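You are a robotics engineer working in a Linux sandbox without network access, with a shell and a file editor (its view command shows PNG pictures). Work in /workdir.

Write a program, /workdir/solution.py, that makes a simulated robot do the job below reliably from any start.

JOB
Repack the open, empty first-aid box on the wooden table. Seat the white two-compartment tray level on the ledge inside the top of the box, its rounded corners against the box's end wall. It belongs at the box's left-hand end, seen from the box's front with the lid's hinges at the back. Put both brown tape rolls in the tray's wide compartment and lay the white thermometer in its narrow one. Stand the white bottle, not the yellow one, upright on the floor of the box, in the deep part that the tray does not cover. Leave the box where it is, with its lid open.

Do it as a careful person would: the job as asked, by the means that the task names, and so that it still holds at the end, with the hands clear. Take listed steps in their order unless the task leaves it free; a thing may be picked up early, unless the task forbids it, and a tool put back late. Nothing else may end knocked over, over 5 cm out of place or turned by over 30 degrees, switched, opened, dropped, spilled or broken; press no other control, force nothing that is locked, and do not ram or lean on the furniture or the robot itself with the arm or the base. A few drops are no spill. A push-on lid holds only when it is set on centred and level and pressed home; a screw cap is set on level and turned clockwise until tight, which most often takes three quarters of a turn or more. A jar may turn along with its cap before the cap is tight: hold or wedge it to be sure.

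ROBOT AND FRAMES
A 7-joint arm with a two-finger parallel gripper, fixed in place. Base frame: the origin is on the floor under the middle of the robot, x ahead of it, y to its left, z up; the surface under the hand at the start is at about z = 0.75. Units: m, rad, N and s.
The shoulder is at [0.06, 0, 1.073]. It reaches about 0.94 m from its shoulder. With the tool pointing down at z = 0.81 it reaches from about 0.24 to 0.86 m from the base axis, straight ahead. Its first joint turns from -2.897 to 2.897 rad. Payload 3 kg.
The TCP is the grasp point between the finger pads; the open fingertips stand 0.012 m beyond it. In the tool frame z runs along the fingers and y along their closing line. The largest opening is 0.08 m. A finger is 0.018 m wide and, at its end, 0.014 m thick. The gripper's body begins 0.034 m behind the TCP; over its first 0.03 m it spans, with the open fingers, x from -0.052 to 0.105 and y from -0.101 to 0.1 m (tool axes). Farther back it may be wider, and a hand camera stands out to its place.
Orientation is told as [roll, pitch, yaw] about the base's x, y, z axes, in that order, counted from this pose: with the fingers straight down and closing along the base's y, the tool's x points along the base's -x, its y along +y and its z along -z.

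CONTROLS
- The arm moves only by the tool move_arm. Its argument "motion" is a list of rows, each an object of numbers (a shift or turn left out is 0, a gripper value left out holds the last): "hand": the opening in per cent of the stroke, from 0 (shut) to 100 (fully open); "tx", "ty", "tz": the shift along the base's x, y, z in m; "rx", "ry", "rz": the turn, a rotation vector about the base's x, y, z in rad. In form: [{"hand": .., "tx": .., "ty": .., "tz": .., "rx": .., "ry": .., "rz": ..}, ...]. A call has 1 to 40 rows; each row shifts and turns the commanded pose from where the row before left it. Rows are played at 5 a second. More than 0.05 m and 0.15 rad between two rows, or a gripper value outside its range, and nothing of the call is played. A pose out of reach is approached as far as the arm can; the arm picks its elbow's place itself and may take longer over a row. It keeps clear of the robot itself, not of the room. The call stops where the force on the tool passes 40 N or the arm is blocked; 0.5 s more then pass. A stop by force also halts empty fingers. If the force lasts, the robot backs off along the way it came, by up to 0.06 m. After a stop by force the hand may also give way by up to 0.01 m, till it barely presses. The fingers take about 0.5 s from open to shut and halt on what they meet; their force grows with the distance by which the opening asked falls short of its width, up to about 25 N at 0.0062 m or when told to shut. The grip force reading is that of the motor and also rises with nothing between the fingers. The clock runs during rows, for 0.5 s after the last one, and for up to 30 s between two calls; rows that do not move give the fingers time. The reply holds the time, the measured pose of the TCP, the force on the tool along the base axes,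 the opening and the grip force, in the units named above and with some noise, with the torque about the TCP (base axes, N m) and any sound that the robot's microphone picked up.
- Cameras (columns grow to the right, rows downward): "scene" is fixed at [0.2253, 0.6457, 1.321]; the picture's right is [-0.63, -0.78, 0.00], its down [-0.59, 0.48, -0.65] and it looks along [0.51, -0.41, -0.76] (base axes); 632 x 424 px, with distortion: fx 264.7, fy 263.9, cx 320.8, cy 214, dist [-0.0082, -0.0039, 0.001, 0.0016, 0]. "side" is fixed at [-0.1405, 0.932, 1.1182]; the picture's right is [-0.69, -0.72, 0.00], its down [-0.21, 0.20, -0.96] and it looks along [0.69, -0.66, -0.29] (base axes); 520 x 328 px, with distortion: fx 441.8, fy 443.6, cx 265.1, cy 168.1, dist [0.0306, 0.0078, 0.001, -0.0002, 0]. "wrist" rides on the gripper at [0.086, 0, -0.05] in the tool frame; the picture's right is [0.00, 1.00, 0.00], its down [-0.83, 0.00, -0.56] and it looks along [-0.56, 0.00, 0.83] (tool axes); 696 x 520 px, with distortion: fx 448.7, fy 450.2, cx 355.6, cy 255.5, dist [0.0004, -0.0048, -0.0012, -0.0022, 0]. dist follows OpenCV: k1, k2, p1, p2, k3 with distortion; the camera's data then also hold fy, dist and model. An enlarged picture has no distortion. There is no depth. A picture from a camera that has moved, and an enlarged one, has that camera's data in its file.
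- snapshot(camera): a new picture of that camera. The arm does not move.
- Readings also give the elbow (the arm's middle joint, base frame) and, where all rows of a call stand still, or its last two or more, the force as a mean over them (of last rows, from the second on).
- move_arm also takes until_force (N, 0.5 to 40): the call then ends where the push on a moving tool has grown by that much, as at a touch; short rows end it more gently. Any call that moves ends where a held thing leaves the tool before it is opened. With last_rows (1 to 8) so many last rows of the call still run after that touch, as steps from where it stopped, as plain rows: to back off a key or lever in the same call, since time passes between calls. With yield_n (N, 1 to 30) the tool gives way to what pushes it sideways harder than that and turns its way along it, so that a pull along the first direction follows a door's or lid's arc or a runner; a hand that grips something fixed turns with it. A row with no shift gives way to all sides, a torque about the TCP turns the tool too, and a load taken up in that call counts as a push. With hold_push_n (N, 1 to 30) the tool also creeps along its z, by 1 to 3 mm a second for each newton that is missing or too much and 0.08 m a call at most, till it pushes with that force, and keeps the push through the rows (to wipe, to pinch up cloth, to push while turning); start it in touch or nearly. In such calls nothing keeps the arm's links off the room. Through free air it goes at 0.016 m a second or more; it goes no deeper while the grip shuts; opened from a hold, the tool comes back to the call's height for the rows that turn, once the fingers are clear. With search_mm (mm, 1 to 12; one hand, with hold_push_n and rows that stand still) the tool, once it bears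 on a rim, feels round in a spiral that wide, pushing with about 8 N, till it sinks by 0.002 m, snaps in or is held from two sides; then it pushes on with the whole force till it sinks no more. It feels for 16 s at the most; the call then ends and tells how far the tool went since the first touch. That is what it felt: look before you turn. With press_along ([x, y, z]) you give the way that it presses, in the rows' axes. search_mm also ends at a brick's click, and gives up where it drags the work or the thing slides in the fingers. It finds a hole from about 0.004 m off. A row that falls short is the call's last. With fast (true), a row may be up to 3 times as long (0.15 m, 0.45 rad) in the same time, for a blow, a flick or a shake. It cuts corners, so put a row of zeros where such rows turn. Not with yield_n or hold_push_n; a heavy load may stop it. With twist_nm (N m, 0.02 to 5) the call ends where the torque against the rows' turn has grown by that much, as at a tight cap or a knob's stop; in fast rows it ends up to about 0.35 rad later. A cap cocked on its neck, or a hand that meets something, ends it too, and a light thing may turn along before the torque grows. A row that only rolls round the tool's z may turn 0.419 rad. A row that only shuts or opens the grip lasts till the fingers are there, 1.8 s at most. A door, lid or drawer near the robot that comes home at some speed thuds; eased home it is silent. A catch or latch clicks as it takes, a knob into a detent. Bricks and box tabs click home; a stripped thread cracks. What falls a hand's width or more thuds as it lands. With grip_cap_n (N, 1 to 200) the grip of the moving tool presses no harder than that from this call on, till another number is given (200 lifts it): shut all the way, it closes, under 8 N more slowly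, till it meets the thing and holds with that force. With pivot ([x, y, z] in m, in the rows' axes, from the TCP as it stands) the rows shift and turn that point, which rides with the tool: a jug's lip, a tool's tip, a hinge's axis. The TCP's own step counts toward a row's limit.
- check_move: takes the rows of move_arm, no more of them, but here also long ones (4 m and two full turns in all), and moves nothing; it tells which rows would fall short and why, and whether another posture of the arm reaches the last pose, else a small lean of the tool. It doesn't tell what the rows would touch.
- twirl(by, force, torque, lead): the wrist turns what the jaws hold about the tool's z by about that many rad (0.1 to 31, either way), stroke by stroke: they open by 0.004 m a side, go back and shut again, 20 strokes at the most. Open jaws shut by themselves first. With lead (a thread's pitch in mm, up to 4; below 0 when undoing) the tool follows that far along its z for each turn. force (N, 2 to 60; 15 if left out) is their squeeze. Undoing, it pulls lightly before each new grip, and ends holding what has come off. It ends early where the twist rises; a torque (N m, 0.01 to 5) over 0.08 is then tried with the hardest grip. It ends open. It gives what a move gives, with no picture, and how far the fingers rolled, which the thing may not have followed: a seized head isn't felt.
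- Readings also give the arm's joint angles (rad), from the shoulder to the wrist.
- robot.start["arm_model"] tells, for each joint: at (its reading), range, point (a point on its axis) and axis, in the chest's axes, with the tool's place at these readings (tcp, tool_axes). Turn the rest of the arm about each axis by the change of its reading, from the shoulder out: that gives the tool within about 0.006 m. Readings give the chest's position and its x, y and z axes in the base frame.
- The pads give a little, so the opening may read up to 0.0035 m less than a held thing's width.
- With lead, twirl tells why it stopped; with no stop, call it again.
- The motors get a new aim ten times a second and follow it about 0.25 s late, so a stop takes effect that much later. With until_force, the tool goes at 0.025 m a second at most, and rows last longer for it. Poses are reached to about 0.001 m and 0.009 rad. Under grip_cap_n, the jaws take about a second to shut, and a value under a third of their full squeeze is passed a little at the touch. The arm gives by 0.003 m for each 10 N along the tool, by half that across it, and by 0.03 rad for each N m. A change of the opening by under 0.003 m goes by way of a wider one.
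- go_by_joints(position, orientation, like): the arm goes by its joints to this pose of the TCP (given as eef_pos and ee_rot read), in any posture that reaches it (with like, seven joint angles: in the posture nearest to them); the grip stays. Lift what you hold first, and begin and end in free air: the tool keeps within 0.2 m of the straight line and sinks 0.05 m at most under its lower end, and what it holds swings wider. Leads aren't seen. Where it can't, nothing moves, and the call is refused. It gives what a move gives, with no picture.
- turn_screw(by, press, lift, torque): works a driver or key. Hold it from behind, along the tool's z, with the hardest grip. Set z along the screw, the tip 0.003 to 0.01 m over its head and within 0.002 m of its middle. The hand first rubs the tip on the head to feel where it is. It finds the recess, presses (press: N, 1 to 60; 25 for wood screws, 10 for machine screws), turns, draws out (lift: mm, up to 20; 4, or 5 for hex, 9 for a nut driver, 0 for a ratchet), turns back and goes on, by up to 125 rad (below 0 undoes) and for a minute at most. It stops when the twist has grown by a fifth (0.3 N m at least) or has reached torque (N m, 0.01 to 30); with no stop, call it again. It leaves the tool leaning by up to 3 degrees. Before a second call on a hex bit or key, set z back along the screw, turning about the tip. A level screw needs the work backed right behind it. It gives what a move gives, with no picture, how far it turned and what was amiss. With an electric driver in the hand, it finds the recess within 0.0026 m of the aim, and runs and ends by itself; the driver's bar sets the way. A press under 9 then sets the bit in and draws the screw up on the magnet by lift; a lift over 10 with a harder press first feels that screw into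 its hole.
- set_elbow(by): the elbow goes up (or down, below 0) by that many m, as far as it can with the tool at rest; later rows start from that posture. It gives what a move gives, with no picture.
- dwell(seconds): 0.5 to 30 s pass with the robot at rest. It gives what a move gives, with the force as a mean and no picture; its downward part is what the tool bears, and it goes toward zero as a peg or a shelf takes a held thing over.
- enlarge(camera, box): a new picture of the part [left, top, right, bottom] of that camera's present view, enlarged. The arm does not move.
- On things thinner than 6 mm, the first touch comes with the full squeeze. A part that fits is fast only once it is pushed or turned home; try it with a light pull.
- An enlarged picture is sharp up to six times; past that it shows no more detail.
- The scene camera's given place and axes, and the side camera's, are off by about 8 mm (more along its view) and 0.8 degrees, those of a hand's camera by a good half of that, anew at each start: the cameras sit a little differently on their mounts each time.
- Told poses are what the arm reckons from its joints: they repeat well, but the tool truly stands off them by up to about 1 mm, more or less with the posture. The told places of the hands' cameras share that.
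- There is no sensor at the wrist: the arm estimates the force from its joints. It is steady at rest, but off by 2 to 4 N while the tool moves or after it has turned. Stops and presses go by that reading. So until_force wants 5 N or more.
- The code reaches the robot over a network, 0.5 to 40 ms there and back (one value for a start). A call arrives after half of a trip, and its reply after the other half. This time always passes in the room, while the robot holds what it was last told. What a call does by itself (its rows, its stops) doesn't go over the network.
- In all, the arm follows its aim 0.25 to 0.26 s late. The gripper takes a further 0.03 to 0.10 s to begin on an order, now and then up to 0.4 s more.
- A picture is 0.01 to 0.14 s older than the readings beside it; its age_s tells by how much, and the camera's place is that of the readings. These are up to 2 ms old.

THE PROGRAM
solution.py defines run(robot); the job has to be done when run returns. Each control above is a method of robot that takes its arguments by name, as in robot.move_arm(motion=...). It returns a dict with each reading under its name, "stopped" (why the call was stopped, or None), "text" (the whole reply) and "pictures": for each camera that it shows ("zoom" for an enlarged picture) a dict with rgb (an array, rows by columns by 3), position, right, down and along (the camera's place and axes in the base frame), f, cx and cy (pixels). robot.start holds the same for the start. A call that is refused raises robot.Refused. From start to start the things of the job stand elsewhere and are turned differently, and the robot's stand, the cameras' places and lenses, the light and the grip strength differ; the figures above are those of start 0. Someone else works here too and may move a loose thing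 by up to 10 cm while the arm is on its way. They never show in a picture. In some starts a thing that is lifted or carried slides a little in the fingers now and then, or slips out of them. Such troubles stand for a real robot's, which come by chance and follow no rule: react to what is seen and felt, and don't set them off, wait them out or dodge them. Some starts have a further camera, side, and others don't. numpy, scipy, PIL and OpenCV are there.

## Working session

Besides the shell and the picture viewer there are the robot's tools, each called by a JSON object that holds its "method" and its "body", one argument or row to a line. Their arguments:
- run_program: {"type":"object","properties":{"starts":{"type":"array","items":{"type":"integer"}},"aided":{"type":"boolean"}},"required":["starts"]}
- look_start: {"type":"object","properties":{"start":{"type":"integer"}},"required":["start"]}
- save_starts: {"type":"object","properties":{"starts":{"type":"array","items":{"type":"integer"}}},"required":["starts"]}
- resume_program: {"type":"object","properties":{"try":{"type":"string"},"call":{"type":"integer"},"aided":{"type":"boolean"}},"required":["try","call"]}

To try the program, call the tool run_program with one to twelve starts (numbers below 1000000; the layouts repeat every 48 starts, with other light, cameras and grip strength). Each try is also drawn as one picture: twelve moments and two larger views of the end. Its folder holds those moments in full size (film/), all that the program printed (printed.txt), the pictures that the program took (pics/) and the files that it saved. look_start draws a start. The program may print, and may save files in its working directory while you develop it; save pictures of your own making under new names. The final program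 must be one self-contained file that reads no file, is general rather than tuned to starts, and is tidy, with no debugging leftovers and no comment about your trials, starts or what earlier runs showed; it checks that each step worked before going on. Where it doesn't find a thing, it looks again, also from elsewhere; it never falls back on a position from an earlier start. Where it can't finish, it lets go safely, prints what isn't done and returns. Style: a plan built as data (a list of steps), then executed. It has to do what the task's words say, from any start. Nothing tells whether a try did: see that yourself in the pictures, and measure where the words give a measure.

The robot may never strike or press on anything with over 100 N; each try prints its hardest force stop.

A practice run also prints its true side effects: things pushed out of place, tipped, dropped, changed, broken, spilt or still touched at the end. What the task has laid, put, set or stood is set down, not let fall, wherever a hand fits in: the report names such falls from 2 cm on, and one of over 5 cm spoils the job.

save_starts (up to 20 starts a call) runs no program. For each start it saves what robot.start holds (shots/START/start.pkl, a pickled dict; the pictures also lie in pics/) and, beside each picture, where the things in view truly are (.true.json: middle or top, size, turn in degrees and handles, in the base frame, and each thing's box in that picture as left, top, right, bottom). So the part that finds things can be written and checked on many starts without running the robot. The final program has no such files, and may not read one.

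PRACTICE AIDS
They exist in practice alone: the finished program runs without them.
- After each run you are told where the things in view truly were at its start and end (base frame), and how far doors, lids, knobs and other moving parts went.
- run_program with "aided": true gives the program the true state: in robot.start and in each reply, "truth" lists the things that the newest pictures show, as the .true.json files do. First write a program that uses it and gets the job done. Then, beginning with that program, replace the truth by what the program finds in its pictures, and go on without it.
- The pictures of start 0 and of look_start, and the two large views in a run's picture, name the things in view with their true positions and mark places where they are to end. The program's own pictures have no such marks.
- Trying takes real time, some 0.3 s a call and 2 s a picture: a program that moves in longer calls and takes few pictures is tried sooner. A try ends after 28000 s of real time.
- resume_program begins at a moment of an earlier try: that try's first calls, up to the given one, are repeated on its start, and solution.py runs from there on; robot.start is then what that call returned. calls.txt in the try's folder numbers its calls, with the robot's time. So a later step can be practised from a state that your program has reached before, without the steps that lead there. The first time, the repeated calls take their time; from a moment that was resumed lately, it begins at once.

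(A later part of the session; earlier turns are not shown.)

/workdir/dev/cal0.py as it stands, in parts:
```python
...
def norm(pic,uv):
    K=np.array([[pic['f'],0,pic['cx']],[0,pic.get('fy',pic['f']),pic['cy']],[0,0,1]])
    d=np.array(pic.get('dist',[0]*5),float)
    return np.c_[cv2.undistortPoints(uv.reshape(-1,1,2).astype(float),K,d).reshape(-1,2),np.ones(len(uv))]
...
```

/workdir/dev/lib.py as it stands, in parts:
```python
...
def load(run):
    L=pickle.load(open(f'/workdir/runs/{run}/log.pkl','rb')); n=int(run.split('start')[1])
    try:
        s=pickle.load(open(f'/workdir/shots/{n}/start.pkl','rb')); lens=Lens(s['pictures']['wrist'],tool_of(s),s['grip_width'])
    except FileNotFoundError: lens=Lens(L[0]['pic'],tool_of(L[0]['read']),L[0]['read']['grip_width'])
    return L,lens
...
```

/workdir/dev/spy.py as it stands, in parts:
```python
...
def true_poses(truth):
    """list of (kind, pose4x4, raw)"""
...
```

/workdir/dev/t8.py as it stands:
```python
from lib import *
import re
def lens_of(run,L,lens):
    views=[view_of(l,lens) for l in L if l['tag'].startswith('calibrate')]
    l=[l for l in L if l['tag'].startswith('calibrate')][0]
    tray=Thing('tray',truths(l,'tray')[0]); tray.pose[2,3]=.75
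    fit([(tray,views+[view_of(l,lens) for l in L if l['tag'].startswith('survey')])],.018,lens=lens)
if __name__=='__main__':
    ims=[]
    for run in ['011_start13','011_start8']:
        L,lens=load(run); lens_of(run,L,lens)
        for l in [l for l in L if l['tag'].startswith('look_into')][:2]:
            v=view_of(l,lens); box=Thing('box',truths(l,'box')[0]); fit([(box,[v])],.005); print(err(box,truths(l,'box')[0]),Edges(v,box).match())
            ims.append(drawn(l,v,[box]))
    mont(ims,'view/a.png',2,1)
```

```bash
cd /workdir && cat src/45_vision.py
```

```text
# ---------------------------------------------------------------------------------------------
# Pictures
# ---------------------------------------------------------------------------------------------

def camera_pose(picture):
    result = np.eye(4)
    result[:3] = np.array([picture[key] for key in ("right", "down", "along", "position")]).T
    return result


def brown(yellow, red, light):
    return ramp(red, 0.28, 0.42) * ramp(red, 1.1, 0.9)


def wood(yellow, red, light):
    return ramp(yellow, 0.25, 0.45) * ramp(yellow, 1.2, 1.0) * ramp(red, -0.05, 0.05) * ramp(red, 0.42, 0.3)


def green_label(yellow, red, light):
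    dark = ramp(cv2.dilate(light, np.ones((41, 41))) - light, 0.5, 0.8)
    return cv2.dilate(ramp(red, 0.15, 0.1) * ramp(0.3 * yellow - red, 0.02, 0.06) * dark, np.ones((3, 3)))


SHADES = {
    "wood": wood, "brown": brown, "label": green_label,
    "not brown": lambda *planes: 1 - brown(*planes),
    "white": lambda yellow, red, light: ramp(np.hypot(yellow, red), 0.45, 0.25),
    "blue": lambda yellow, red, light: ramp(red, -0.1, -0.3) * ramp(yellow, 0.15, -0.1),
    "yellow": lambda yellow, red, light: ramp(yellow, 1.3, 1.8),
}


class Lens:
    """The wrist camera: its told seat on the tool, the error of that seat, and its colour cast."""

    def __init__(self, picture, tool, opening):
        self.seat = inverse(tool) @ camera_pose(picture)
        self.error = np.eye(4)
        self.cast = np.zeros(2)
        view = View(picture, self, opening)
        fingers = ~view.free & (view.light > np.median(view.light[~view.free])) & (view.shows("wood") < 0.5)
        self.cast = np.array([np.median(view.yellow[fingers]), np.median(view.red[fingers])])


class View:
    """A picture of the wrist camera. Hues are ratios of colours, which shadows leave as they are."""

    def __init__(self, picture, lens, opening):
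        self.lens, self.told = lens, camera_pose(picture)
        self.focal = np.array([picture["f"], picture.get("fy", picture["f"])])
        self.centre = np.array([picture["cx"], picture["cy"]])
        self.distortion = np.array(picture.get("dist", np.zeros(5)), float)
        logs = np.log(cv2.GaussianBlur(picture["rgb"].astype(np.float32), (0, 0), 0.8) + 4)
        self.yellow = (logs[..., 0] + logs[..., 1]) / 2 - logs[..., 2] - np.float32(lens.cast[0])
        self.red = logs[..., 0] - logs[..., 1] - np.float32(lens.cast[1])
        self.light = logs.mean(2)
        self.free = np.zeros(self.light.shape, bool)
        self.free[3:-3, 3:-3] = ~self.covered([carry(self.tool, part) for part in finger_parts(opening)], 6)[3:-3, 3:-3]

    @lru_cache(maxsize=8)
    def shows(self, colour):
        """How well each pixel shows a colour, from 0 to 1."""
        return SHADES[colour](self.yellow, self.red, self.light)

    @property
    def camera(self):
        return self.told @ self.lens.error

    @property
    def tool(self):
        return self.told @ inverse(self.lens.seat)

    def project(self, points):
        camera = self.camera
        local = (points - camera[:3, 3]) @ camera[:3, :3]
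        depth = np.maximum(local[..., 2], 1e-3)
        x, y = np.clip(local[..., 0] / depth, -2, 2), np.clip(local[..., 1] / depth, -2, 2)
        k1, k2, p1, p2, _ = self.distortion
        r = x * x + y * y
        gain = 1 + k1 * r + k2 * r * r
        return np.stack([x * gain + 2 * p1 * x * y + p2 * (r + 2 * x * x),
                         y * gain + 2 * p2 * x * y + p1 * (r + 2 * y * y)], -1) * self.focal + self.centre

    def on_level(self, pixels, z):
        """Where the rays through pixels meet a level plane."""
        flat = cv2.undistortPoints(((pixels - self.centre) / self.focal)[None], np.eye(3), self.distortion)
        rays = np.c_[flat.reshape(-1, 2), np.ones(len(pixels))] @ self.camera[:3, :3].T
        return self.camera[:3, 3] + rays * (z - self.camera[2, 3]) / np.minimum(rays[:, 2:], -1e-3)

    def at(self, image, pixels):
        columns = np.clip(pixels[..., 0] + 0.5, 0, image.shape[1] - 1).astype(int)
        return image[np.clip(pixels[..., 1] + 0.5, 0, image.shape[0] - 1).astype(int), columns]

    def covered(self, parts, margin):
        """The pixels on which convex parts appear, or within a margin of them."""
        mask = np.zeros(self.light.shape, np.uint8)
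        for part in parts:
            cv2.fillConvexPoly(mask, cv2.convexHull(self.project(part).round().astype(np.int32)), 1)
        return cv2.dilate(mask, np.ones((2 * margin + 1,) * 2, np.uint8)) > 0

    def change(self, image, pixels, normals, offsets):
        """By how much an image rises across each normal, at each offset along it."""
        ends = [pixels[:, None] + (offsets + side)[:, None] * normals[:, None] for side in (-1, 1)]
        before, after = (map_coordinates(image, [e[..., 1], e[..., 0]], order=1, mode="nearest") for e in ends)
        return after - before


# ---------------------------------------------------------------------------------------------
# Edges of things, and poses fitted to them
# ---------------------------------------------------------------------------------------------

EDGE_SPACING, LEAST_CONTRAST, HUE_BLEED = 6.0, 0.008, 0.5
EDGE_TOLERANCE = 0.0008
LENS_PLAY = np.array([0.006, 0.006, 0.01, 0.012, 0.012, 0.012])
ON_LEVEL, ANY_WAY = np.array([0.02, 0.02, 0.0, 0.0, 0.0, 0.3]), np.array([0.02, 0.02, 0.02, 0.3, 0.3, 0.3])


def level_line(points, by_hue=False, up=1):
    return points[::up], np.tile([0.0, 0.0, up], (len(points), 1)), by_hue


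def band(radius, z):
    return lathe((radius, z)), lathe((1.0, 0.0)), False


# Mixtures of yellow and red that rise from a thing to what lies round it.
HUES = {"roll": [(0.0, -1.0), (0.8, -0.8)]}
AGAINST_WOOD = [(0.9, 0.45)]

# Closed lines that show on a thing besides its outline, the way their surface faces, and whether hue marks them.
LINES = {
    "roll": [level_line(lathe((CORE_RADIUS, ROLL_HEIGHT)), True), level_line(lathe((CORE_RADIUS, 0.0)), True, -1)],
    "tray": [level_line(rounded(*TRAY_HALF, TRAY_RIM, *TRAY_CORNERS)),
             level_line(rounded(0.0395, 0.076, TRAY_RIM, 0.030, 0.0005) + [WIDE_X, 0, 0]),
             level_line(rounded(0.0205, 0.076, TRAY_RIM, 0.0005, 0.002) + [NARROW_X, 0, 0])],
    "thermometer": [level_line(lathe((0.0036, 0.0115)) + [-0.0535, 0, 0], True),
                    level_line(np.array([(0.052, 0.002, 0.0065), (0.026, 0.003, 0.0075),
                                         (0.026, -0.003, 0.0075), (0.052, -0.002, 0.0065)]), True)],
    "bottle": [level_line(lathe((CAP_RADIUS, BOTTLE_HEIGHT))), band(BOTTLE_RADIUS, 0.008), band(BOTTLE_RADIUS, 0.056)],
}


def along_line(view, corners):
    """Evenly spaced points on a closed line, their outward normals in the picture, and the corners they follow."""
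    corners = np.vstack([corners, corners[:1]])
    lengths = np.linalg.norm(np.diff(corners, axis=0), axis=1)
    distances = np.linalg.norm((corners[1:] + corners[:-1]) / 2 - view.camera[:3, 3], axis=1)
    run = np.r_[0, np.cumsum(lengths / distances * view.focal[0])]
    marks = np.arange(EDGE_SPACING / 2, run[-1], EDGE_SPACING)
    points = np.stack([np.interp(marks, run, axis) for axis in corners.T], 1)
    index = np.searchsorted(run, marks) - 1
    ahead = unit(view.project(points + 1e-4 * unit(corners[index + 1] - corners[index])) - view.project(points))
    return points, ahead[:, ::-1] * [1, -1], index


class Edges:
    """Points on a thing's outline that nothing hides, with their normals in a picture.

    Against the wood, the change of hue marks the outline. Where white stands against white
    (plain), changes of brightness count too, and so do the lines on the thing."""

    def __init__(self, view, thing, others=(), plain=False):
        plain = plain or thing.askew
        self.view, self.kind, self.plain = view, thing.kind, plain
        self.pixels_per_metre = view.focal[0] / np.linalg.norm(thing.middle - view.camera[:3, 3])
        parts = thing.parts
        shapes = [view.project(part).astype(np.float32) for part in parts]
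        hulls = [cv2.convexHull(shape, returnPoints=False)[:, 0] for shape in shapes]
        found = []
        for k, part in enumerate(parts):
            points, normals, _ = along_line(view, part[hulls[k]])
            rest = [shapes[j][hulls[j]] for j in range(len(parts)) if j != k]
            shown = np.array([all(cv2.pointPolygonTest(hull, pixel, True) < -1 for hull in rest)
                              for pixel in map(tuple, view.project(points))], bool)
            found.append((points[shown], normals[shown], np.ones(shown.sum(), bool)))
        for corners, facing, by_hue in LINES.get(thing.kind, []):
            points, normals, index = along_line(view, carry(thing.pose, corners))
            shown = np.sum(facing[index] @ thing.pose[:3, :3].T * unit(view.camera[:3, 3] - points), 1) > 0.25
            shown &= plain or by_hue
            found.append((points[shown], -normals[shown], np.full(shown.sum(), by_hue)))
        points, normals, by_hue = (np.concatenate(column) for column in zip(*found))
        shown = view.at(view.free, view.project(points))
        holders = [other for other in others if other.kind in ("box", "tray") and other.kind != thing.kind]
        if holders and shown.any():
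            toward = unit(view.camera[:3, 3] - points[shown])[:, None]
            rays = points[shown, None] + np.linspace(0.004, 0.12, 60)[:, None] * toward
            shown[shown] = Room(holders).distance(rays.reshape(-1, 3)).reshape(-1, 60).min(1) > 0.0003
        self.points, self.normals, self.by_hue = points[shown], normals[shown], by_hue[shown]

    def contrast(self, offsets):
        """How strong an edge of the right sort lies at each offset along each normal."""
        view, pixels = self.view, self.view.project(self.points)
        yellow, red = (view.change(image, pixels, self.normals, offsets + HUE_BLEED)
                       for image in (view.yellow, view.red))
        hue = np.max([a * yellow + b * red for a, b in HUES.get(self.kind, AGAINST_WOOD)], 0)
        light = 0.35 * self.plain * abs(view.change(view.light, pixels, self.normals, offsets))
        return np.where(self.by_hue[:, None], np.maximum(hue - 0.06, 0) + light * ramp(hue, -0.12, -0.06),
                        light * ramp(abs(hue), 0.2, 0.1))

    def offsets(self, window):
        """How far along its normal each point's edge lies, and how strong it is."""
        offsets = np.arange(-window - 1, window + 1.1, 0.5)
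        contrast = self.contrast(offsets)
        peaks = (contrast[:, 1:-1] >= contrast[:, :-2]) & (contrast[:, 1:-1] > contrast[:, 2:])
        best = 1 + np.argmax(peaks * contrast[:, 1:-1] * np.exp(-(offsets[1:-1] / window) ** 2), 1)
        before, peak, after = (contrast[np.arange(len(best)), best + k] for k in (-1, 0, 1))
        finer = np.clip((before - after) / np.minimum(2 * (before + after - 2 * peak), -1e-9), -1, 1)
        return offsets[best] + 0.5 * finer, peak * peaks.any(1)

    def window(self, reach):
        return np.ceil(max(2.0, reach * self.pixels_per_metre))

    def match(self):
        """The share of the edges that show in their places; a miss counts less where no wood is behind."""
        tolerance = self.window(EDGE_TOLERANCE)
        offsets, strength = self.offsets(tolerance + 1)
        found = ramp(strength, 0.004, 0.025) * (abs(offsets) < tolerance)
        behind = self.view.at(self.view.shows("wood"), self.view.project(self.points) + 3 * tolerance * self.normals)
        missed = (1 - found) * (1.0 if self.plain else 0.4 + 0.6 * behind)
        return found.sum() / (found.sum() + missed.sum() + 2)


def pull(edges, frame):
    """Pixels along their normals by which edges move for each unit of a twist in a frame."""
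    pixels = edges.view.project(edges.points)
    slopes = np.stack([np.sum((edges.view.project(edges.points + 1e-5 * axis) - pixels) * edges.normals, 1) / 1e-5
                       for axis in frame[:3, :3].T], 1)
    return np.c_[slopes, np.cross(carry(inverse(frame), edges.points), slopes)]


def level_frame(thing):
    return pose(*thing.middle)


def fit(sightings, reach, others=(), plain=False, lens=None):
    """Move things, each given with its views, onto edges that lie within reach; with a lens, fit its error too."""
    plays = [ANY_WAY if thing.askew else ON_LEVEL for thing, _ in sightings]
    scale = np.concatenate(plays + [LENS_PLAY * (lens is not None)])
    frames = [level_frame(thing) for thing, _ in sightings]
    moved = np.zeros(len(scale))
    for reach in np.geomspace(reach, EDGE_TOLERANCE, 5 if lens is None else 9):
        rows, wanted, windows = [], [], []
        for k, (thing, views) in enumerate(sightings):
            for view in views:
                edges = Edges(view, thing, others, plain)
                offsets, strength = edges.offsets(edges.window(reach))
                found = strength > LEAST_CONTRAST
                row = np.zeros((found.sum(), len(scale)))
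                row[:, 6 * k:6 * k + 6] = pull(edges, frames[k])[found]
                row[:, -6:] = -pull(edges, view.camera)[found]
                rows.append(row * scale)
                wanted.append(offsets[found])
                windows.append(np.full(found.sum(), edges.window(reach)))
        rows, wanted, windows = np.vstack(rows), np.concatenate(wanted), np.concatenate(windows)
        step = np.zeros(len(scale))
        for share in np.geomspace(2.0, 0.35, 10):
            weights = 0.2 / (1 + ((wanted - rows @ step) / (share * windows)) ** 2) ** 2
            step = np.linalg.solve(rows.T * weights @ rows + np.eye(len(scale)), rows.T @ (weights * wanted) - moved)
        moved += step
        twists = [twist(vector) for vector in (step * scale).reshape(-1, 6)]
        for (thing, _), own, change in zip(sightings, frames, twists):
            thing.pose = own @ change @ inverse(own) @ thing.pose
        if lens is not None:
            lens.error = lens.error @ twists[-1]


# ---------------------------------------------------------------------------------------------
# Finding things by their colours
# ---------------------------------------------------------------------------------------------

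def on_axis(xs, z, ys=(0.0,)):
    return block(xs, ys, (z,))


# Points that show a colour from whichever side they are seen; the first of them leads the search.
COLOURS = {
    "box": [("white", np.vstack([[(0, -0.06, 0.05)], rounded(0.108, 0.062, 0.004, 0.029),
                                 rounded(0.123, 0.083, 0.097, 0.036)]))],
    "tray": [("white", np.vstack([[(0, 0, 0.016)], rounded(0.058, 0.073, 0.002, 0.027, 0.002)[::2],
                                  rounded(0.058, 0.073, 0.031, 0.027, 0.002)[1::2],
                                  block((-0.058, 0.0, 0.058), (-0.035, 0.0, 0.035), (0.016,))]))],
    "roll": [("brown", lathe((0.012, 0.004))[::2]), ("not brown", lathe((0.027, 0.012))[::2])],
    "thermometer": [("blue", np.vstack([on_axis((0.038, 0.029, 0.034, 0.043, 0.048), 0.0055),
                                        on_axis((-0.052,), 0.011)])),
                    ("white", on_axis((-0.06, -0.045, -0.03, -0.015, 0.0), 0.0055, (-0.006, 0.006))),
                    ("white", on_axis((0.004, 0.010, 0.016), 0.0055))],
    "bottle": [("white", np.vstack([[(0, 0, 0.08)], lathe((0.014, 0.075), (0.008, 0.112))[::3]])),
               ("label", np.stack([lathe((0.018, z))[::3] for z in (0.012, 0.024, 0.036)], 1))],
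}


def colour_match(view, poses, colour, points):
    """For each pose, the share of the points that show a colour; of each row of points one will do."""
    points = points.reshape(len(points), -1, 3)
    pixels = view.project(carry(poses, points.reshape(-1, 3))).reshape(len(poses), *points.shape[:2], 2)
    return np.where(view.at(view.free, pixels), view.at(view.shows(colour), pixels), 0.45).max(2).mean(1)


def surroundings(kind, rest):
    """Pairs of points round a resting thing, at its foot and top, of which one always shows the table."""
    points = carry(rest, np.vstack(SHAPES[kind]))
    grown = (points[:, None] + lathe((0.007, 0.0))[::2]).reshape(-1, 3)
    ring = evenly(cv2.convexHull(grown[:, :2].astype(np.float32))[:, 0], 32)
    ring = ring[ring[:, 1] < 0.02] if kind == "box" else ring
    pairs = np.stack([np.c_[ring, np.full(len(ring), z)] for z in (0.0, points[:, 2].max())], 1)
    return carry(inverse(rest), pairs.reshape(-1, 3)).reshape(pairs.shape)


def likeness(view, kind, poses, around=None):
    """How well a picture's colours agree with a thing in each of the poses, from 0 to 1."""
    probes = COLOURS[kind] + ([] if around is None else [("wood", around)] * 2)
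    shares = [colour_match(view, poses, *probe) for probe in probes]
    if kind == "bottle":
        end_on = abs(np.sum(poses[:, :3, 2] * unit(view.camera[:3, 3] - poses[:, :3, 3]), 1))
        shares[1] = np.maximum(shares[1], 0.8 * ramp(end_on, 0.85, 0.95))
    return np.prod(shares, 0) ** (2 / len(probes))


def best_apart(poses, scores, count):
    """The best poses that differ clearly from each other."""
    chosen = []
    while len(chosen) < count and scores.max(initial=0) > 0.2:
        best = poses[scores.argmax()]
        chosen.append(best)
        change = abs(poses - best)
        scores = np.where((change[:, :3, 3].max(1) < 0.025) & (change[:, :3, :3].max((1, 2)) < 0.5), 0, scores)
    return chosen


def find(view, kind, level=TABLE_Z, near=None, within=0.15, others=()):
    """What may be things of a kind that rest at a level, each with its score, the best first."""
    colour, lead = COLOURS[kind][0][0], COLOURS[kind][0][1][:1]
    rows, columns = np.nonzero(((view.shows(colour) > 0.5) & view.free)[::2, ::2])
    if not len(rows):
        return []
    step = {"box": 0.016, "tray": 0.01, "bottle": 0.007}.get(kind, 0.003)
    found = []
    for rest in RESTS[kind]:
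        around = surroundings(kind, rest) if level < TABLE_Z + 0.001 else None
        spots = view.on_level(2.0 * np.c_[columns, rows], level + carry(rest, lead)[0, 2])
        close = np.linalg.norm(spots[:, :2] - (view.camera[:2, 3] if near is None else near[:2]), axis=1)
        spots = step * np.unique(np.round(spots[close < (0.85 if near is None else within + 0.04), :2] / step), axis=0)
        yaws = [0] if kind in ROUND and tilt(rest) < 0.1 else range(0, 360, 5 if kind == "thermometer" else 12)
        poses, scores = [], []
        for yaw in yaws:
            turned = pose(0, 0, level, rad(yaw)) @ rest
            batch = shifted(np.repeat(turned[None], len(spots), 0), *(spots - carry(turned, lead)[0, :2]).T)
            if around is not None:
                batch = batch[colour_match(view, batch, "wood", around[::4]) > 0.3]
            poses.append(batch)
            scores.append(likeness(view, kind, batch, around))
        for guess in best_apart(np.concatenate(poses), np.concatenate(scores), 4):
            for spread in (1.0, 0.5, 0.25):
                moves = scatter(150, spread * np.array([step, step, 0, 0, 0, 0.12 * (len(yaws) > 1)]))
                middle = level_frame(Thing(kind, guess))
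                options = middle @ moves @ inverse(middle) @ guess
                guess = options[likeness(view, kind, options, around).argmax()]
            thing = Thing(kind, guess, [view])
            fit([(thing, [view])], 1.5 * step + 0.004, others, around is None)
            match = Edges(view, thing, others, around is None).match()
            score = match * likeness(view, kind, thing.pose[None], around)[0]
            found.append((score * (1.0 if rest is RESTS[kind][0] else 0.85), thing))
    return sorted(found, key=lambda entry: -entry[0])


def scatter(count, spread):
    """Small moves, the first of them none."""
    vectors = np.random.default_rng(count).normal(size=(count, 6)) * spread
    vectors[0] = 0
    moves = np.tile(np.eye(4), (count, 1, 1))
    moves[:, :3, :3], moves[:, :3, 3] = Rotation.from_rotvec(vectors[:, 3:]).as_matrix(), vectors[:, :3]
    return moves


# ---------------------------------------------------------------------------------------------
# Finding a thing that has fallen askew
# ---------------------------------------------------------------------------------------------

DIRECTIONS = 8
RIMS = np.array([evenly(line, 28) for line, _, _ in LINES["tray"][1:]])


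def line_maps(view, blur):
    """For each of some directions, how near each pixel lies to an edge that runs that way."""
    down, right = np.gradient(view.light)
    maps = []
    for angle in np.pi * np.arange(DIRECTIONS) / DIRECTIONS:
        across, along = (abs(down * np.cos(a) - right * np.sin(a)) for a in (angle, angle + np.pi / 2))
        edges = ramp(cv2.GaussianBlur(across - 1.5 * along, (0, 0), 1.0), 0.001, 0.012) * view.free
        maps.append(cv2.GaussianBlur(cv2.dilate(edges.astype(np.float32), np.ones((blur, blur))), (0, 0), blur / 2))
    return np.stack(maps, -1)


def rim_match(view, maps, poses):
    """For each pose of the tray, the share of its rims that lie along edges."""
    pixels = view.project(carry(poses, RIMS.reshape(-1, 3))).reshape(len(poses), *RIMS.shape[:2], 2)
    ahead = np.roll(pixels, -1, 2) - pixels
    ways = np.round(np.arctan2(ahead[..., 1], ahead[..., 0]) / np.pi * DIRECTIONS).astype(int) % DIRECTIONS
    return np.take_along_axis(view.at(maps, pixels + ahead / 2), ways[..., None], -1).mean((1, 2, 3))


def find_askew(views, guess, others):
    """The pose near a guess, at any height and slant, that fits several views best; narrowed down in rounds."""
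    corners = np.vstack(SHAPES[guess.kind])[::3]
    poses = guess.pose @ scatter(60000, [0.045, 0.045, 0.025, 0.3, 0.3, 0.5])
    for blur, keep, spread in ((11, 400, 1.0), (9, 200, 0.7), (7, 100, 0.5), (5, 50, 0.3), (3, 25, 0.15), (3, 1, 0.0)):
        spare = np.minimum(Room(others).spare(poses, corners), carry(poses, corners)[..., 2].min(1) - TABLE_Z)
        poses = poses[spare > min(-0.003 - 0.008 * spread, np.percentile(spare, 90))]
        scores = np.ones(len(poses))
        for view in views:
            maps = line_maps(view, blur)
            scores *= np.concatenate([rim_match(view, maps, chunk) * likeness(view, guess.kind, chunk)
                                      for chunk in np.array_split(poses, len(poses) // 1000 + 1)])
        best = poses[np.argsort(-scores)[:keep]]
        poses = np.vstack([best, np.resize(best, (8000, 4, 4)) @ scatter(8000, spread * np.repeat([0.008, 0.12], 3))])
    thing = Thing(guess.kind, poses[0], views, askew=True)
    fit([(thing, views)], 0.004, others)
    return thing
```

```bash
cd /workdir && cat dev/slips.py dev/t14.py dev/spy.py; ls runs | tail -40; head -40 runs/031_start38/calls.txt | cut -c1-200
```

```text
import pickle,glob,sys,numpy as np
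for f in sorted(sum((glob.glob(f'/workdir/runs/{a}*/moves.pkl') for a in sys.argv[1:]),[])):
    M=pickle.load(open(f,'rb')); g=None; n=0
    for a,m in zip(M,M[1:]):
        r=m['read']
        if r['gripper_force']>15 and a['read']['gripper_force']<10: g=r; n+=1; w=r['grip_width']; kind=m['tag']
        elif g is not None and a['read']['gripper_force']>15:
            d=np.subtract(r['eef_pos'],g['eef_pos'])
            if r['stopped'] and 'held thing' in r['stopped']: print(f.split('/')[-2],kind,'lift#',n,'OUT dt %.1f'%(r['t']-g['t']),'dz %.0f'%(d[2]*1000),'dxy %.0f'%(np.hypot(*d[:2])*1000),np.round(r['eef_pos'],2),r['stopped'][11:18])
            elif r['gripper_force']>15 and abs(r['grip_width']-w)>.00035: print(f.split('/')[-2],kind,'lift#',n,'  width %.1f->%.1f'%(w*1000,r['grip_width']*1000),'dt %.1f'%(r['t']-g['t'])); w=r['grip_width']
from lib import *
from t8 import lens_of
import os
def lens_for(run,L,lens):
    f=f'/workdir/runs/{run}/lens.npy'
    if os.path.exists(f): lens.error=np.load(f)
    else: lens_of(run,L,lens); np.save(f,lens.error)
if __name__=='__main__':
  kind=sys.argv[1]; rows=[]
  for f in sorted(sum((glob.glob(f'/workdir/runs/{a}*/log.pkl') for a in sys.argv[2:]),[])):
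    run=f.split('/')[-2]; L,lens=load(run); lens_for(run,L,lens)
    for i,l in enumerate(L):
        if l['tag'].startswith(('held','take')): continue
        v=view_of(l,lens); tr=[(T,r) for k,T,r in true_poses(l['truth']) if k==kind and r['tilt']<5 and T[2,3]<.7515]
        if not tr and i%4: continue
        found=find(v,kind); good=0; bad=max([s for s,t in found if not any(np.linalg.norm(t.middle-r['centre'])<.03 for k,T,r in true_poses(l['truth']) if k==kind)],default=0)
        if bad>.4: print('false',run,i,round(bad,2))
        for T,r in tr:
            t=Thing(kind,T); t.pose[2,3]=.75
            if v.at(v.free,v.project(t.points)).mean()<.98: continue
            good=max([s for s,x in found if apart(x.pose,T)<.012],default=0); fit([(t,[v])],.004)
            steep=np.degrees(np.arccos(unit(v.camera[:3,3]-t.middle)[2]))
            rows.append((run,i,round(steep),round(float(good),2),round(float(likeness(v,kind,t.pose[None])[0]),2),round(float(likeness(v,kind,t.pose[None],surroundings(kind,np.eye(4)))[0]),2),round(float(Edges(v,t).match()),2),round(float(Edges(v,t,plain=True).match()),2)))
  print(len(rows),np.percentile([r[3] for r in rows],[5,10,25,50,75])*100)
  for r in sorted(rows,key=lambda r:r[3])[:14]: print(*r)
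import pickle, time
import numpy as np
from scipy.spatial.transform import Rotation as Rot

KIND = {'lift-out tray': ('tray', .0165), 'plaster tape roll': ('roll', .0125), 'digital thermometer': ('thermometer', .0055),
        'alcohol bottle': ('bottle', .0565)}


def true_poses(truth):
    """list of (kind, pose4x4, raw)"""
    if isinstance(truth, dict):
        truth = truth['things']
    out = []
    for t in truth or []:
        T = np.eye(4)
        if t['name'] in KIND:
            k, h = KIND[t['name']]
            T[:3, :3] = Rot.from_euler('z', t.get('yaw', 0), degrees=True).as_matrix()
            T[:3, 3] = np.array(t['centre']) - [0, 0, h]
            out.append((k, T, t))
        elif t['name'] == 'first-aid box ledge':
            T[:3, :3] = Rot.from_euler('z', t['yaw'], degrees=True).as_matrix()
            T[:3, 3] = np.array(t['top']) + T[:3, 0] * .055 - [0, 0, .064]
            out.append(('box', T, t))
    return out


class Spy:
    """logs calls, pictures and truth"""

    def __init__(s, robot):
        s.r = robot; s.start = robot.start; s.Refused = robot.Refused
        s.log = []; s.tag = ''; s.read = robot.start; s.truth = robot.start.get('truth'); s.calls = 0
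        s.moves = []

    def __getattr__(s, name):
        f = getattr(s.r, name)

        def call(**k):
            r = f(**k); s.calls += 1
            if r.get('truth'): s.truth = r['truth']
            if 'eef_pos' in r:
                s.read = r
                s.moves.append(dict(call=s.calls, tag=s.tag, name=name, read={a: b for a, b in r.items() if a not in ('pictures',)}))
                if r.get('stopped') or 'sound' in r['text'].lower() or 'out of reach' in r['text']:
                    print(f'   [call {s.calls} t={r["t"]:.1f}] stopped={r.get("stopped")} force={r["contact_force"]}',
                          [l for l in r['text'].split('\n') if 'sound' in l.lower() or 'reach' in l or 'heard' in l])
            for cam, p in (r.get('pictures') or {}).items():
                s.log.append(dict(tag=s.tag, call=s.calls, cam=cam, pic=p, truth=r.get('truth'),
                                  read={a: b for a, b in s.read.items() if a not in ('pictures', 'truth', 'text')}))
            return r
        return call

    def save(s):
        pickle.dump(s.log, open('log.pkl', 'wb'))
        pickle.dump(s.moves, open('moves.pkl', 'wb'))
028_start15
028_start22
028_start35
028_start5
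029_start56
029_start58
029_start64
029_start65
029_start66
029_start67
029_start68
029_start69
029_start71
029_start72
029_start73
029_start78
030_start101
030_start104
030_start109
030_start110
030_start115
030_start118
030_start122
030_start123
030_start124
030_start125
030_start127
030_start99
031_start36
031_start37
031_start38
031_start39
031_start40
031_start41
031_start42
031_start43
031_start44
031_start45
031_start46
031_start47
1 1.4 s move_arm
2 2.5 s dwell
3 2.5 s snapshot
4 4.2 s move_arm
5 5.3 s dwell
6 5.3 s snapshot
7 7.0 s move_arm
8 8.2 s set_elbow
9 9.2 s dwell
10 9.2 s snapshot
11 13.2 s move_arm
12 14.4 s set_elbow
13 15.4 s dwell
14 15.4 s snapshot
15 24.5 s move_arm
16 25.5 s dwell
17 25.5 s snapshot
18 31.5 s move_arm
19 32.5 s dwell
20 32.5 s snapshot
21 39.3 s move_arm
22 40.3 s dwell
23 40.4 s snapshot
24 47.2 s move_arm
25 48.3 s dwell
26 48.3 s snapshot
27 51.7 s move_arm
28 52.7 s dwell
29 52.7 s snapshot
30 55.9 s move_arm
31 57.0 s dwell
32 57.0 s snapshot
33 62.1 s move_arm
34 63.1 s dwell
35 63.2 s snapshot
36 84.4 s move_arm
37 85.4 s dwell
38 85.5 s snapshot
39 88.2 s move_arm
40 89.2 s dwell
```

```bash
cd /workdir && python3 dev/slips.py 01 02 030 2>&1 | grep OUT | tail -50; cat runs/031_start38/printed.txt | head -20; ls runs/031_start38
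```

```text
010_start0 take thermometer lift# 4 OUT dt 4.5 dz 138 dxy 287 [0.52 0.38 0.9 ] row 13:
010_start0 take thermometer lift# 5 OUT dt 4.2 dz 126 dxy 122 [0.51 0.39 0.89] row 11:
011_start1 take thermometer lift# 4 OUT dt 2.2 dz 99 dxy 1 [0.3  0.46 0.86] row 1: 
011_start15 take thermometer lift# 4 OUT dt 6.3 dz 146 dxy 204 [0.59 0.28 0.91] row 22:
013_start3 take tray lift# 1 OUT dt 2.1 dz 122 dxy 0 [0.59 0.22 0.9 ] row 7: 
016_start6 take bottle lift# 5 OUT dt 8.1 dz 128 dxy 522 [0.8  0.18 0.98] row 18:
023_start22 take tray lift# 2 OUT dt 5.4 dz 144 dxy 327 [0.77 0.22 0.92] row 15:
023_start22 take thermometer lift# 6 OUT dt 5.5 dz 132 dxy 149 [0.45 0.29 0.9 ] row 17:
023_start27 take thermometer lift# 4 OUT dt 1.9 dz 101 dxy 0 [ 0.62 -0.46  0.86] row 5: 
023_start27 take thermometer lift# 5 OUT dt 4.5 dz 139 dxy 263 [ 0.37 -0.51  0.9 ] row 12:
023_start27 take bottle lift# 7 OUT dt 1.8 dz 80 dxy 0 [ 0.26 -0.26  0.94] row 4: 
023_start8 take bottle lift# 5 OUT dt 2.2 dz 80 dxy 7 [0.37 0.25 0.94] row 2: 
024_start50 take thermometer lift# 6 OUT dt 3.6 dz 135 dxy 186 [0.53 0.36 0.9 ] row 8: 
024_start50 take thermometer lift# 7 OUT dt 2.0 dz 100 dxy 1 [0.45 0.45 0.86] row 5: 
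024_start53 take thermometer lift# 2 OUT dt 3.9 dz 149 dxy 231 [0.56 0.28 0.91] row 9: 
024_start55 take thermometer lift# 4 OUT dt 2.3 dz 100 dxy 1 [0.4  0.45 0.86] row 1: 
024_start57 take thermometer lift# 5 OUT dt 5.8 dz 170 dxy 502 [0.63 0.19 0.93] row 19:
025_start1 take thermometer lift# 4 OUT dt 3.8 dz 136 dxy 207 [0.49 0.36 0.9 ] row 9: 
025_start1 take thermometer lift# 5 OUT dt 4.1 dz 154 dxy 249 [0.58 0.26 0.92] row 11:
025_start1 take thermometer lift# 6 OUT dt 1.9 dz 101 dxy 0 [0.47 0.38 0.87] row 5: 
025_start15 take thermometer lift# 2 OUT dt 2.4 dz 102 dxy 9 [0.45 0.5  0.87] row 2: 
025_start15 take thermometer lift# 3 OUT dt 2.3 dz 100 dxy 0 [0.45 0.46 0.86] row 1: 
025_start15 take thermometer lift# 4 OUT dt 2.6 dz 107 dxy 32 [0.49 0.41 0.87] row 3: 
025_start22 take thermometer lift# 4 OUT dt 6.3 dz 146 dxy 210 [0.51 0.27 0.91] row 23:
025_start22 take thermometer lift# 5 OUT dt 2.5 dz 105 dxy 14 [0.48 0.28 0.87] row 3: 
025_start22 take thermometer lift# 6 OUT dt 1.9 dz 101 dxy 0 [0.49 0.31 0.86] row 5: 
026_start0 take thermometer lift# 3 OUT dt 2.2 dz 120 dxy 24 [0.41 0.63 0.89] row 3: 
026_start20 take tray lift# 1 OUT dt 2.4 dz 130 dxy 0 [0.54 0.53 0.9 ] row 7: 
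027_start48 take thermometer lift# 4 OUT dt 7.6 dz 195 dxy 416 [0.6  0.27 0.96] row 28:
027_start50 take thermometer lift# 5 OUT dt 6.9 dz 214 dxy 376 [0.71 0.22 0.98] row 25:
027_start53 take thermometer lift# 4 OUT dt 5.0 dz 214 dxy 358 [0.66 0.2  0.98] row 15:
027_start53 take bottle lift# 6 OUT dt 2.3 dz 80 dxy 0 [0.25 0.4  0.94] row 4: 
027_start61 take thermometer lift# 4 OUT dt 10.8 dz 216 dxy 401 [0.57 0.4  0.98] row 36:
027_start61 take thermometer lift# 5 OUT dt 3.6 dz 127 dxy 7 [0.52 0.36 0.89] row 8: 
027_start61 take bottle lift# 7 OUT dt 2.2 dz 80 dxy 1 [0.43 0.05 0.94] row 2: 
028_start22 take bottle lift# 6 OUT dt 7.0 dz 214 dxy 577 [0.72 0.13 0.99] row 25:
029_start56 take thermometer lift# 5 OUT dt 6.7 dz 227 dxy 522 [0.76 0.28 0.99] row 23:
029_start64 take thermometer lift# 4 OUT dt 4.5 dz 206 dxy 308 [0.48 0.46 0.97] row 13:
029_start64 take thermometer lift# 5 OUT dt 3.4 dz 194 dxy 108 [0.47 0.44 0.96] row 7: 
029_start64 take bottle lift# 7 OUT dt 1.9 dz 80 dxy 1 [0.45 0.12 0.94] row 4: 
029_start72 take thermometer lift# 4 OUT dt 3.9 dz 150 dxy 186 [0.49 0.41 0.91] row 10:
030_start99 take thermometer lift# 5 OUT dt 1.9 dz 100 dxy 1 [0.28 0.62 0.86] row 5: 
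Setback: the arm was held up (stopped in row 2: the held thing left the tool; the commanded pose is now the measured one).
Setback: the fingers met something at the thermometer.
Setback: the thermometer has moved.
Setback: the thermometer is not where it was.
Setback: the thermometer has moved.
Setback: the thermometer is not where it was.
Setback: the thermometer is not where it was.
Setback: the arm was held up (stopped in row 1: the held thing left the tool; the commanded pose is now the measured one).
Setback: the fingers met something at the thermometer.
Setback: the thermometer has moved.
Setback: the thermometer is not where it was.
Setback: the thermometer is not where it was.
Setback: the thermometer is not where it was.
Setback: the thermometer is not where it was.
Setback: the fingers met something at the thermometer.
Setback: the thermometer is not where it was.
Not done: lay the thermometer in the narrow compartment.
calls.txt
film
film.png
pics
printed.txt
solution.py
```

```bash
cd /workdir && cat > dev/t36.py <<'PYEOF'
import pickle,glob,sys,numpy as np
sys.path.append('/workdir/dev')
from spy import true_poses
np.set_printoptions(suppress=True,precision=2)
for f in sorted(sum((glob.glob(f'/workdir/runs/{a}*/moves.pkl') for a in sys.argv[1:]),[])):
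    M=pickle.load(open(f,'rb')); g=None
    for i,(a,m) in enumerate(zip(M,M[1:])):
        r=m['read']
        if r['gripper_force']>15 and a['read']['gripper_force']<10: g=r; kind=m['tag'].split()[-1]
        elif g is not None and a['read']['gripper_force']>15 and r['stopped'] and 'held thing' in r['stopped']:
            d=np.subtract(r['eef_pos'],g['eef_pos'])
            rest=None
            for later in M[i+4:]:
                tr=[x for k,T,x in true_poses(later['read'].get('truth')) if k==kind]
                if tr and later['name']=='snapshot': rest=tr[0]; break
            if rest is None: print(f.split('/')[-2],kind,'never seen'); continue
            c=np.array(rest['centre'])
            print(f.split('/')[-2],kind,'dz %.0f dxy %.0f'%(d[2]*1000,np.hypot(*d[:2])*1000),'rest from stop %.0f from start %.0f'%(1000*np.linalg.norm(c[:2]-r['eef_pos'][:2]),1000*np.linalg.norm(c[:2]-g['eef_pos'][:2])),'z %.3f'%c[2],'tilt',rest.get('tilt'))
PYEOF
python3 dev/t36.py 01 02 030 | tail -42
```

```text
010_start0 thermometer never seen
010_start0 thermometer never seen
011_start1 thermometer never seen
011_start15 thermometer never seen
013_start3 tray never seen
016_start6 bottle never seen
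023_start22 tray never seen
023_start22 thermometer never seen
023_start27 thermometer never seen
023_start27 thermometer never seen
023_start27 bottle never seen
023_start8 bottle never seen
024_start50 thermometer never seen
024_start50 thermometer never seen
024_start53 thermometer never seen
024_start55 thermometer never seen
024_start57 thermometer never seen
025_start1 thermometer never seen
025_start1 thermometer never seen
025_start1 thermometer never seen
025_start15 thermometer never seen
025_start15 thermometer never seen
025_start15 thermometer never seen
025_start22 thermometer never seen
025_start22 thermometer never seen
025_start22 thermometer never seen
026_start0 thermometer never seen
026_start20 tray never seen
027_start48 thermometer never seen
027_start50 thermometer never seen
027_start53 thermometer never seen
027_start53 bottle never seen
027_start61 thermometer never seen
027_start61 thermometer never seen
027_start61 bottle never seen
028_start22 bottle never seen
029_start56 thermometer never seen
029_start64 thermometer never seen
029_start64 thermometer never seen
029_start64 bottle never seen
029_start72 thermometer never seen
030_start99 thermometer never seen
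```

```bash
cd /workdir && python3 - <<'PYEOF'
import re
s=open('dev/t36.py').read()
s=s.replace("""            for later in M[i+4:]:
                tr=[x for k,T,x in true_poses(later['read'].get('truth')) if k==kind]
                if tr and later['name']=='snapshot': rest=tr[0]; break
""","""            for later in pickle.load(open(f.replace('moves','log'),'rb')):
                tr=[x for k,T,x in true_poses(later['truth']) if k==kind]
                if tr and later['call']>m['call']: rest=tr[0]; break
""")
open('dev/t36.py','w').write(s)
PYEOF
python3 dev/t36.py 01 02 030 | tail -42
```

```text
010_start0 thermometer dz 138 dxy 287 rest from stop 104 from start 184 z 0.755 tilt 0
010_start0 thermometer dz 126 dxy 122 rest from stop 14 from start 112 z 0.755 tilt 0
011_start1 thermometer dz 99 dxy 1 rest from stop 46 from start 47 z 0.755 tilt 0
011_start15 thermometer dz 146 dxy 204 rest from stop 43 from start 185 z 0.755 tilt 0
013_start3 tray dz 122 dxy 0 rest from stop 23 from start 23 z 0.766 tilt 0
016_start6 bottle dz 128 dxy 522 rest from stop 107 from start 461 z 0.806 tilt 0
023_start22 tray dz 144 dxy 327 rest from stop 167 from start 189 z 0.766 tilt 0
023_start22 thermometer dz 132 dxy 149 rest from stop 94 from start 56 z 0.755 tilt 0
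023_start27 thermometer dz 101 dxy 0 rest from stop 46 from start 47 z 0.755 tilt 0
023_start27 thermometer dz 139 dxy 263 rest from stop 177 from start 174 z 0.755 tilt 0
023_start27 bottle dz 80 dxy 0 rest from stop 2 from start 1 z 0.806 tilt 0
023_start8 bottle dz 80 dxy 7 rest from stop 9 from start 3 z 0.806 tilt 0
024_start50 thermometer dz 135 dxy 186 rest from stop 162 from start 35 z 0.755 tilt 0
024_start50 thermometer dz 100 dxy 1 rest from stop 33 from start 33 z 0.760 tilt 90
024_start53 thermometer never seen
024_start55 thermometer dz 100 dxy 1 rest from stop 38 from start 37 z 0.756 tilt 178
024_start57 thermometer dz 170 dxy 502 rest from stop 153 from start 349 z 0.755 tilt 0
025_start1 thermometer dz 136 dxy 207 rest from stop 108 from start 107 z 0.755 tilt 0
025_start1 thermometer dz 154 dxy 249 rest from stop 161 from start 91 z 0.756 tilt 178
025_start1 thermometer dz 101 dxy 0 rest from stop 34 from start 34 z 0.756 tilt 178
025_start15 thermometer dz 102 dxy 9 rest from stop 34 from start 41 z 0.756 tilt 178
025_start15 thermometer dz 100 dxy 0 rest from stop 16 from start 16 z 0.756 tilt 178
025_start15 thermometer dz 107 dxy 32 rest from stop 69 from start 36 z 0.756 tilt 178
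025_start22 thermometer dz 146 dxy 210 rest from stop 50 from start 174 z 0.755 tilt 0
025_start22 thermometer dz 105 dxy 14 rest from stop 29 from start 16 z 0.755 tilt 0
025_start22 thermometer dz 101 dxy 0 rest from stop 41 from start 40 z 0.755 tilt 0
026_start0 thermometer dz 120 dxy 24 rest from stop 187 from start 195 z 0.756 tilt 178
026_start20 tray dz 130 dxy 0 rest from stop 20 from start 20 z 0.766 tilt 0
027_start48 thermometer dz 195 dxy 416 rest from stop 108 from start 309 z 0.755 tilt 0
027_start50 thermometer dz 214 dxy 376 rest from stop 125 from start 308 z 0.755 tilt 0
027_start53 thermometer dz 214 dxy 358 rest from stop 132 from start 232 z 0.760 tilt 90
027_start53 bottle dz 80 dxy 0 rest from stop 76 from start 77 z 0.771 tilt 90
027_start61 thermometer dz 216 dxy 401 rest from stop 115 from start 324 z 0.755 tilt 0
027_start61 thermometer dz 127 dxy 7 rest from stop 51 from start 47 z 0.755 tilt 0
027_start61 bottle dz 80 dxy 1 rest from stop 3 from start 4 z 0.806 tilt 0
028_start22 bottle dz 214 dxy 577 rest from stop 68 from start 513 z 0.806 tilt 0
029_start56 thermometer dz 227 dxy 522 rest from stop 194 from start 529 z 0.756 tilt 178
029_start64 thermometer dz 206 dxy 308 rest from stop 148 from start 160 z 0.755 tilt 0
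029_start64 thermometer dz 194 dxy 108 rest from stop 99 from start 22 z 0.755 tilt 0
029_start64 bottle dz 80 dxy 1 rest from stop 1 from start 2 z 0.806 tilt 0
029_start72 thermometer dz 150 dxy 186 rest from stop 96 from start 124 z 0.755 tilt 0
030_start99 thermometer dz 100 dxy 1 rest from stop 35 from start 35 z 0.755 tilt 0
```

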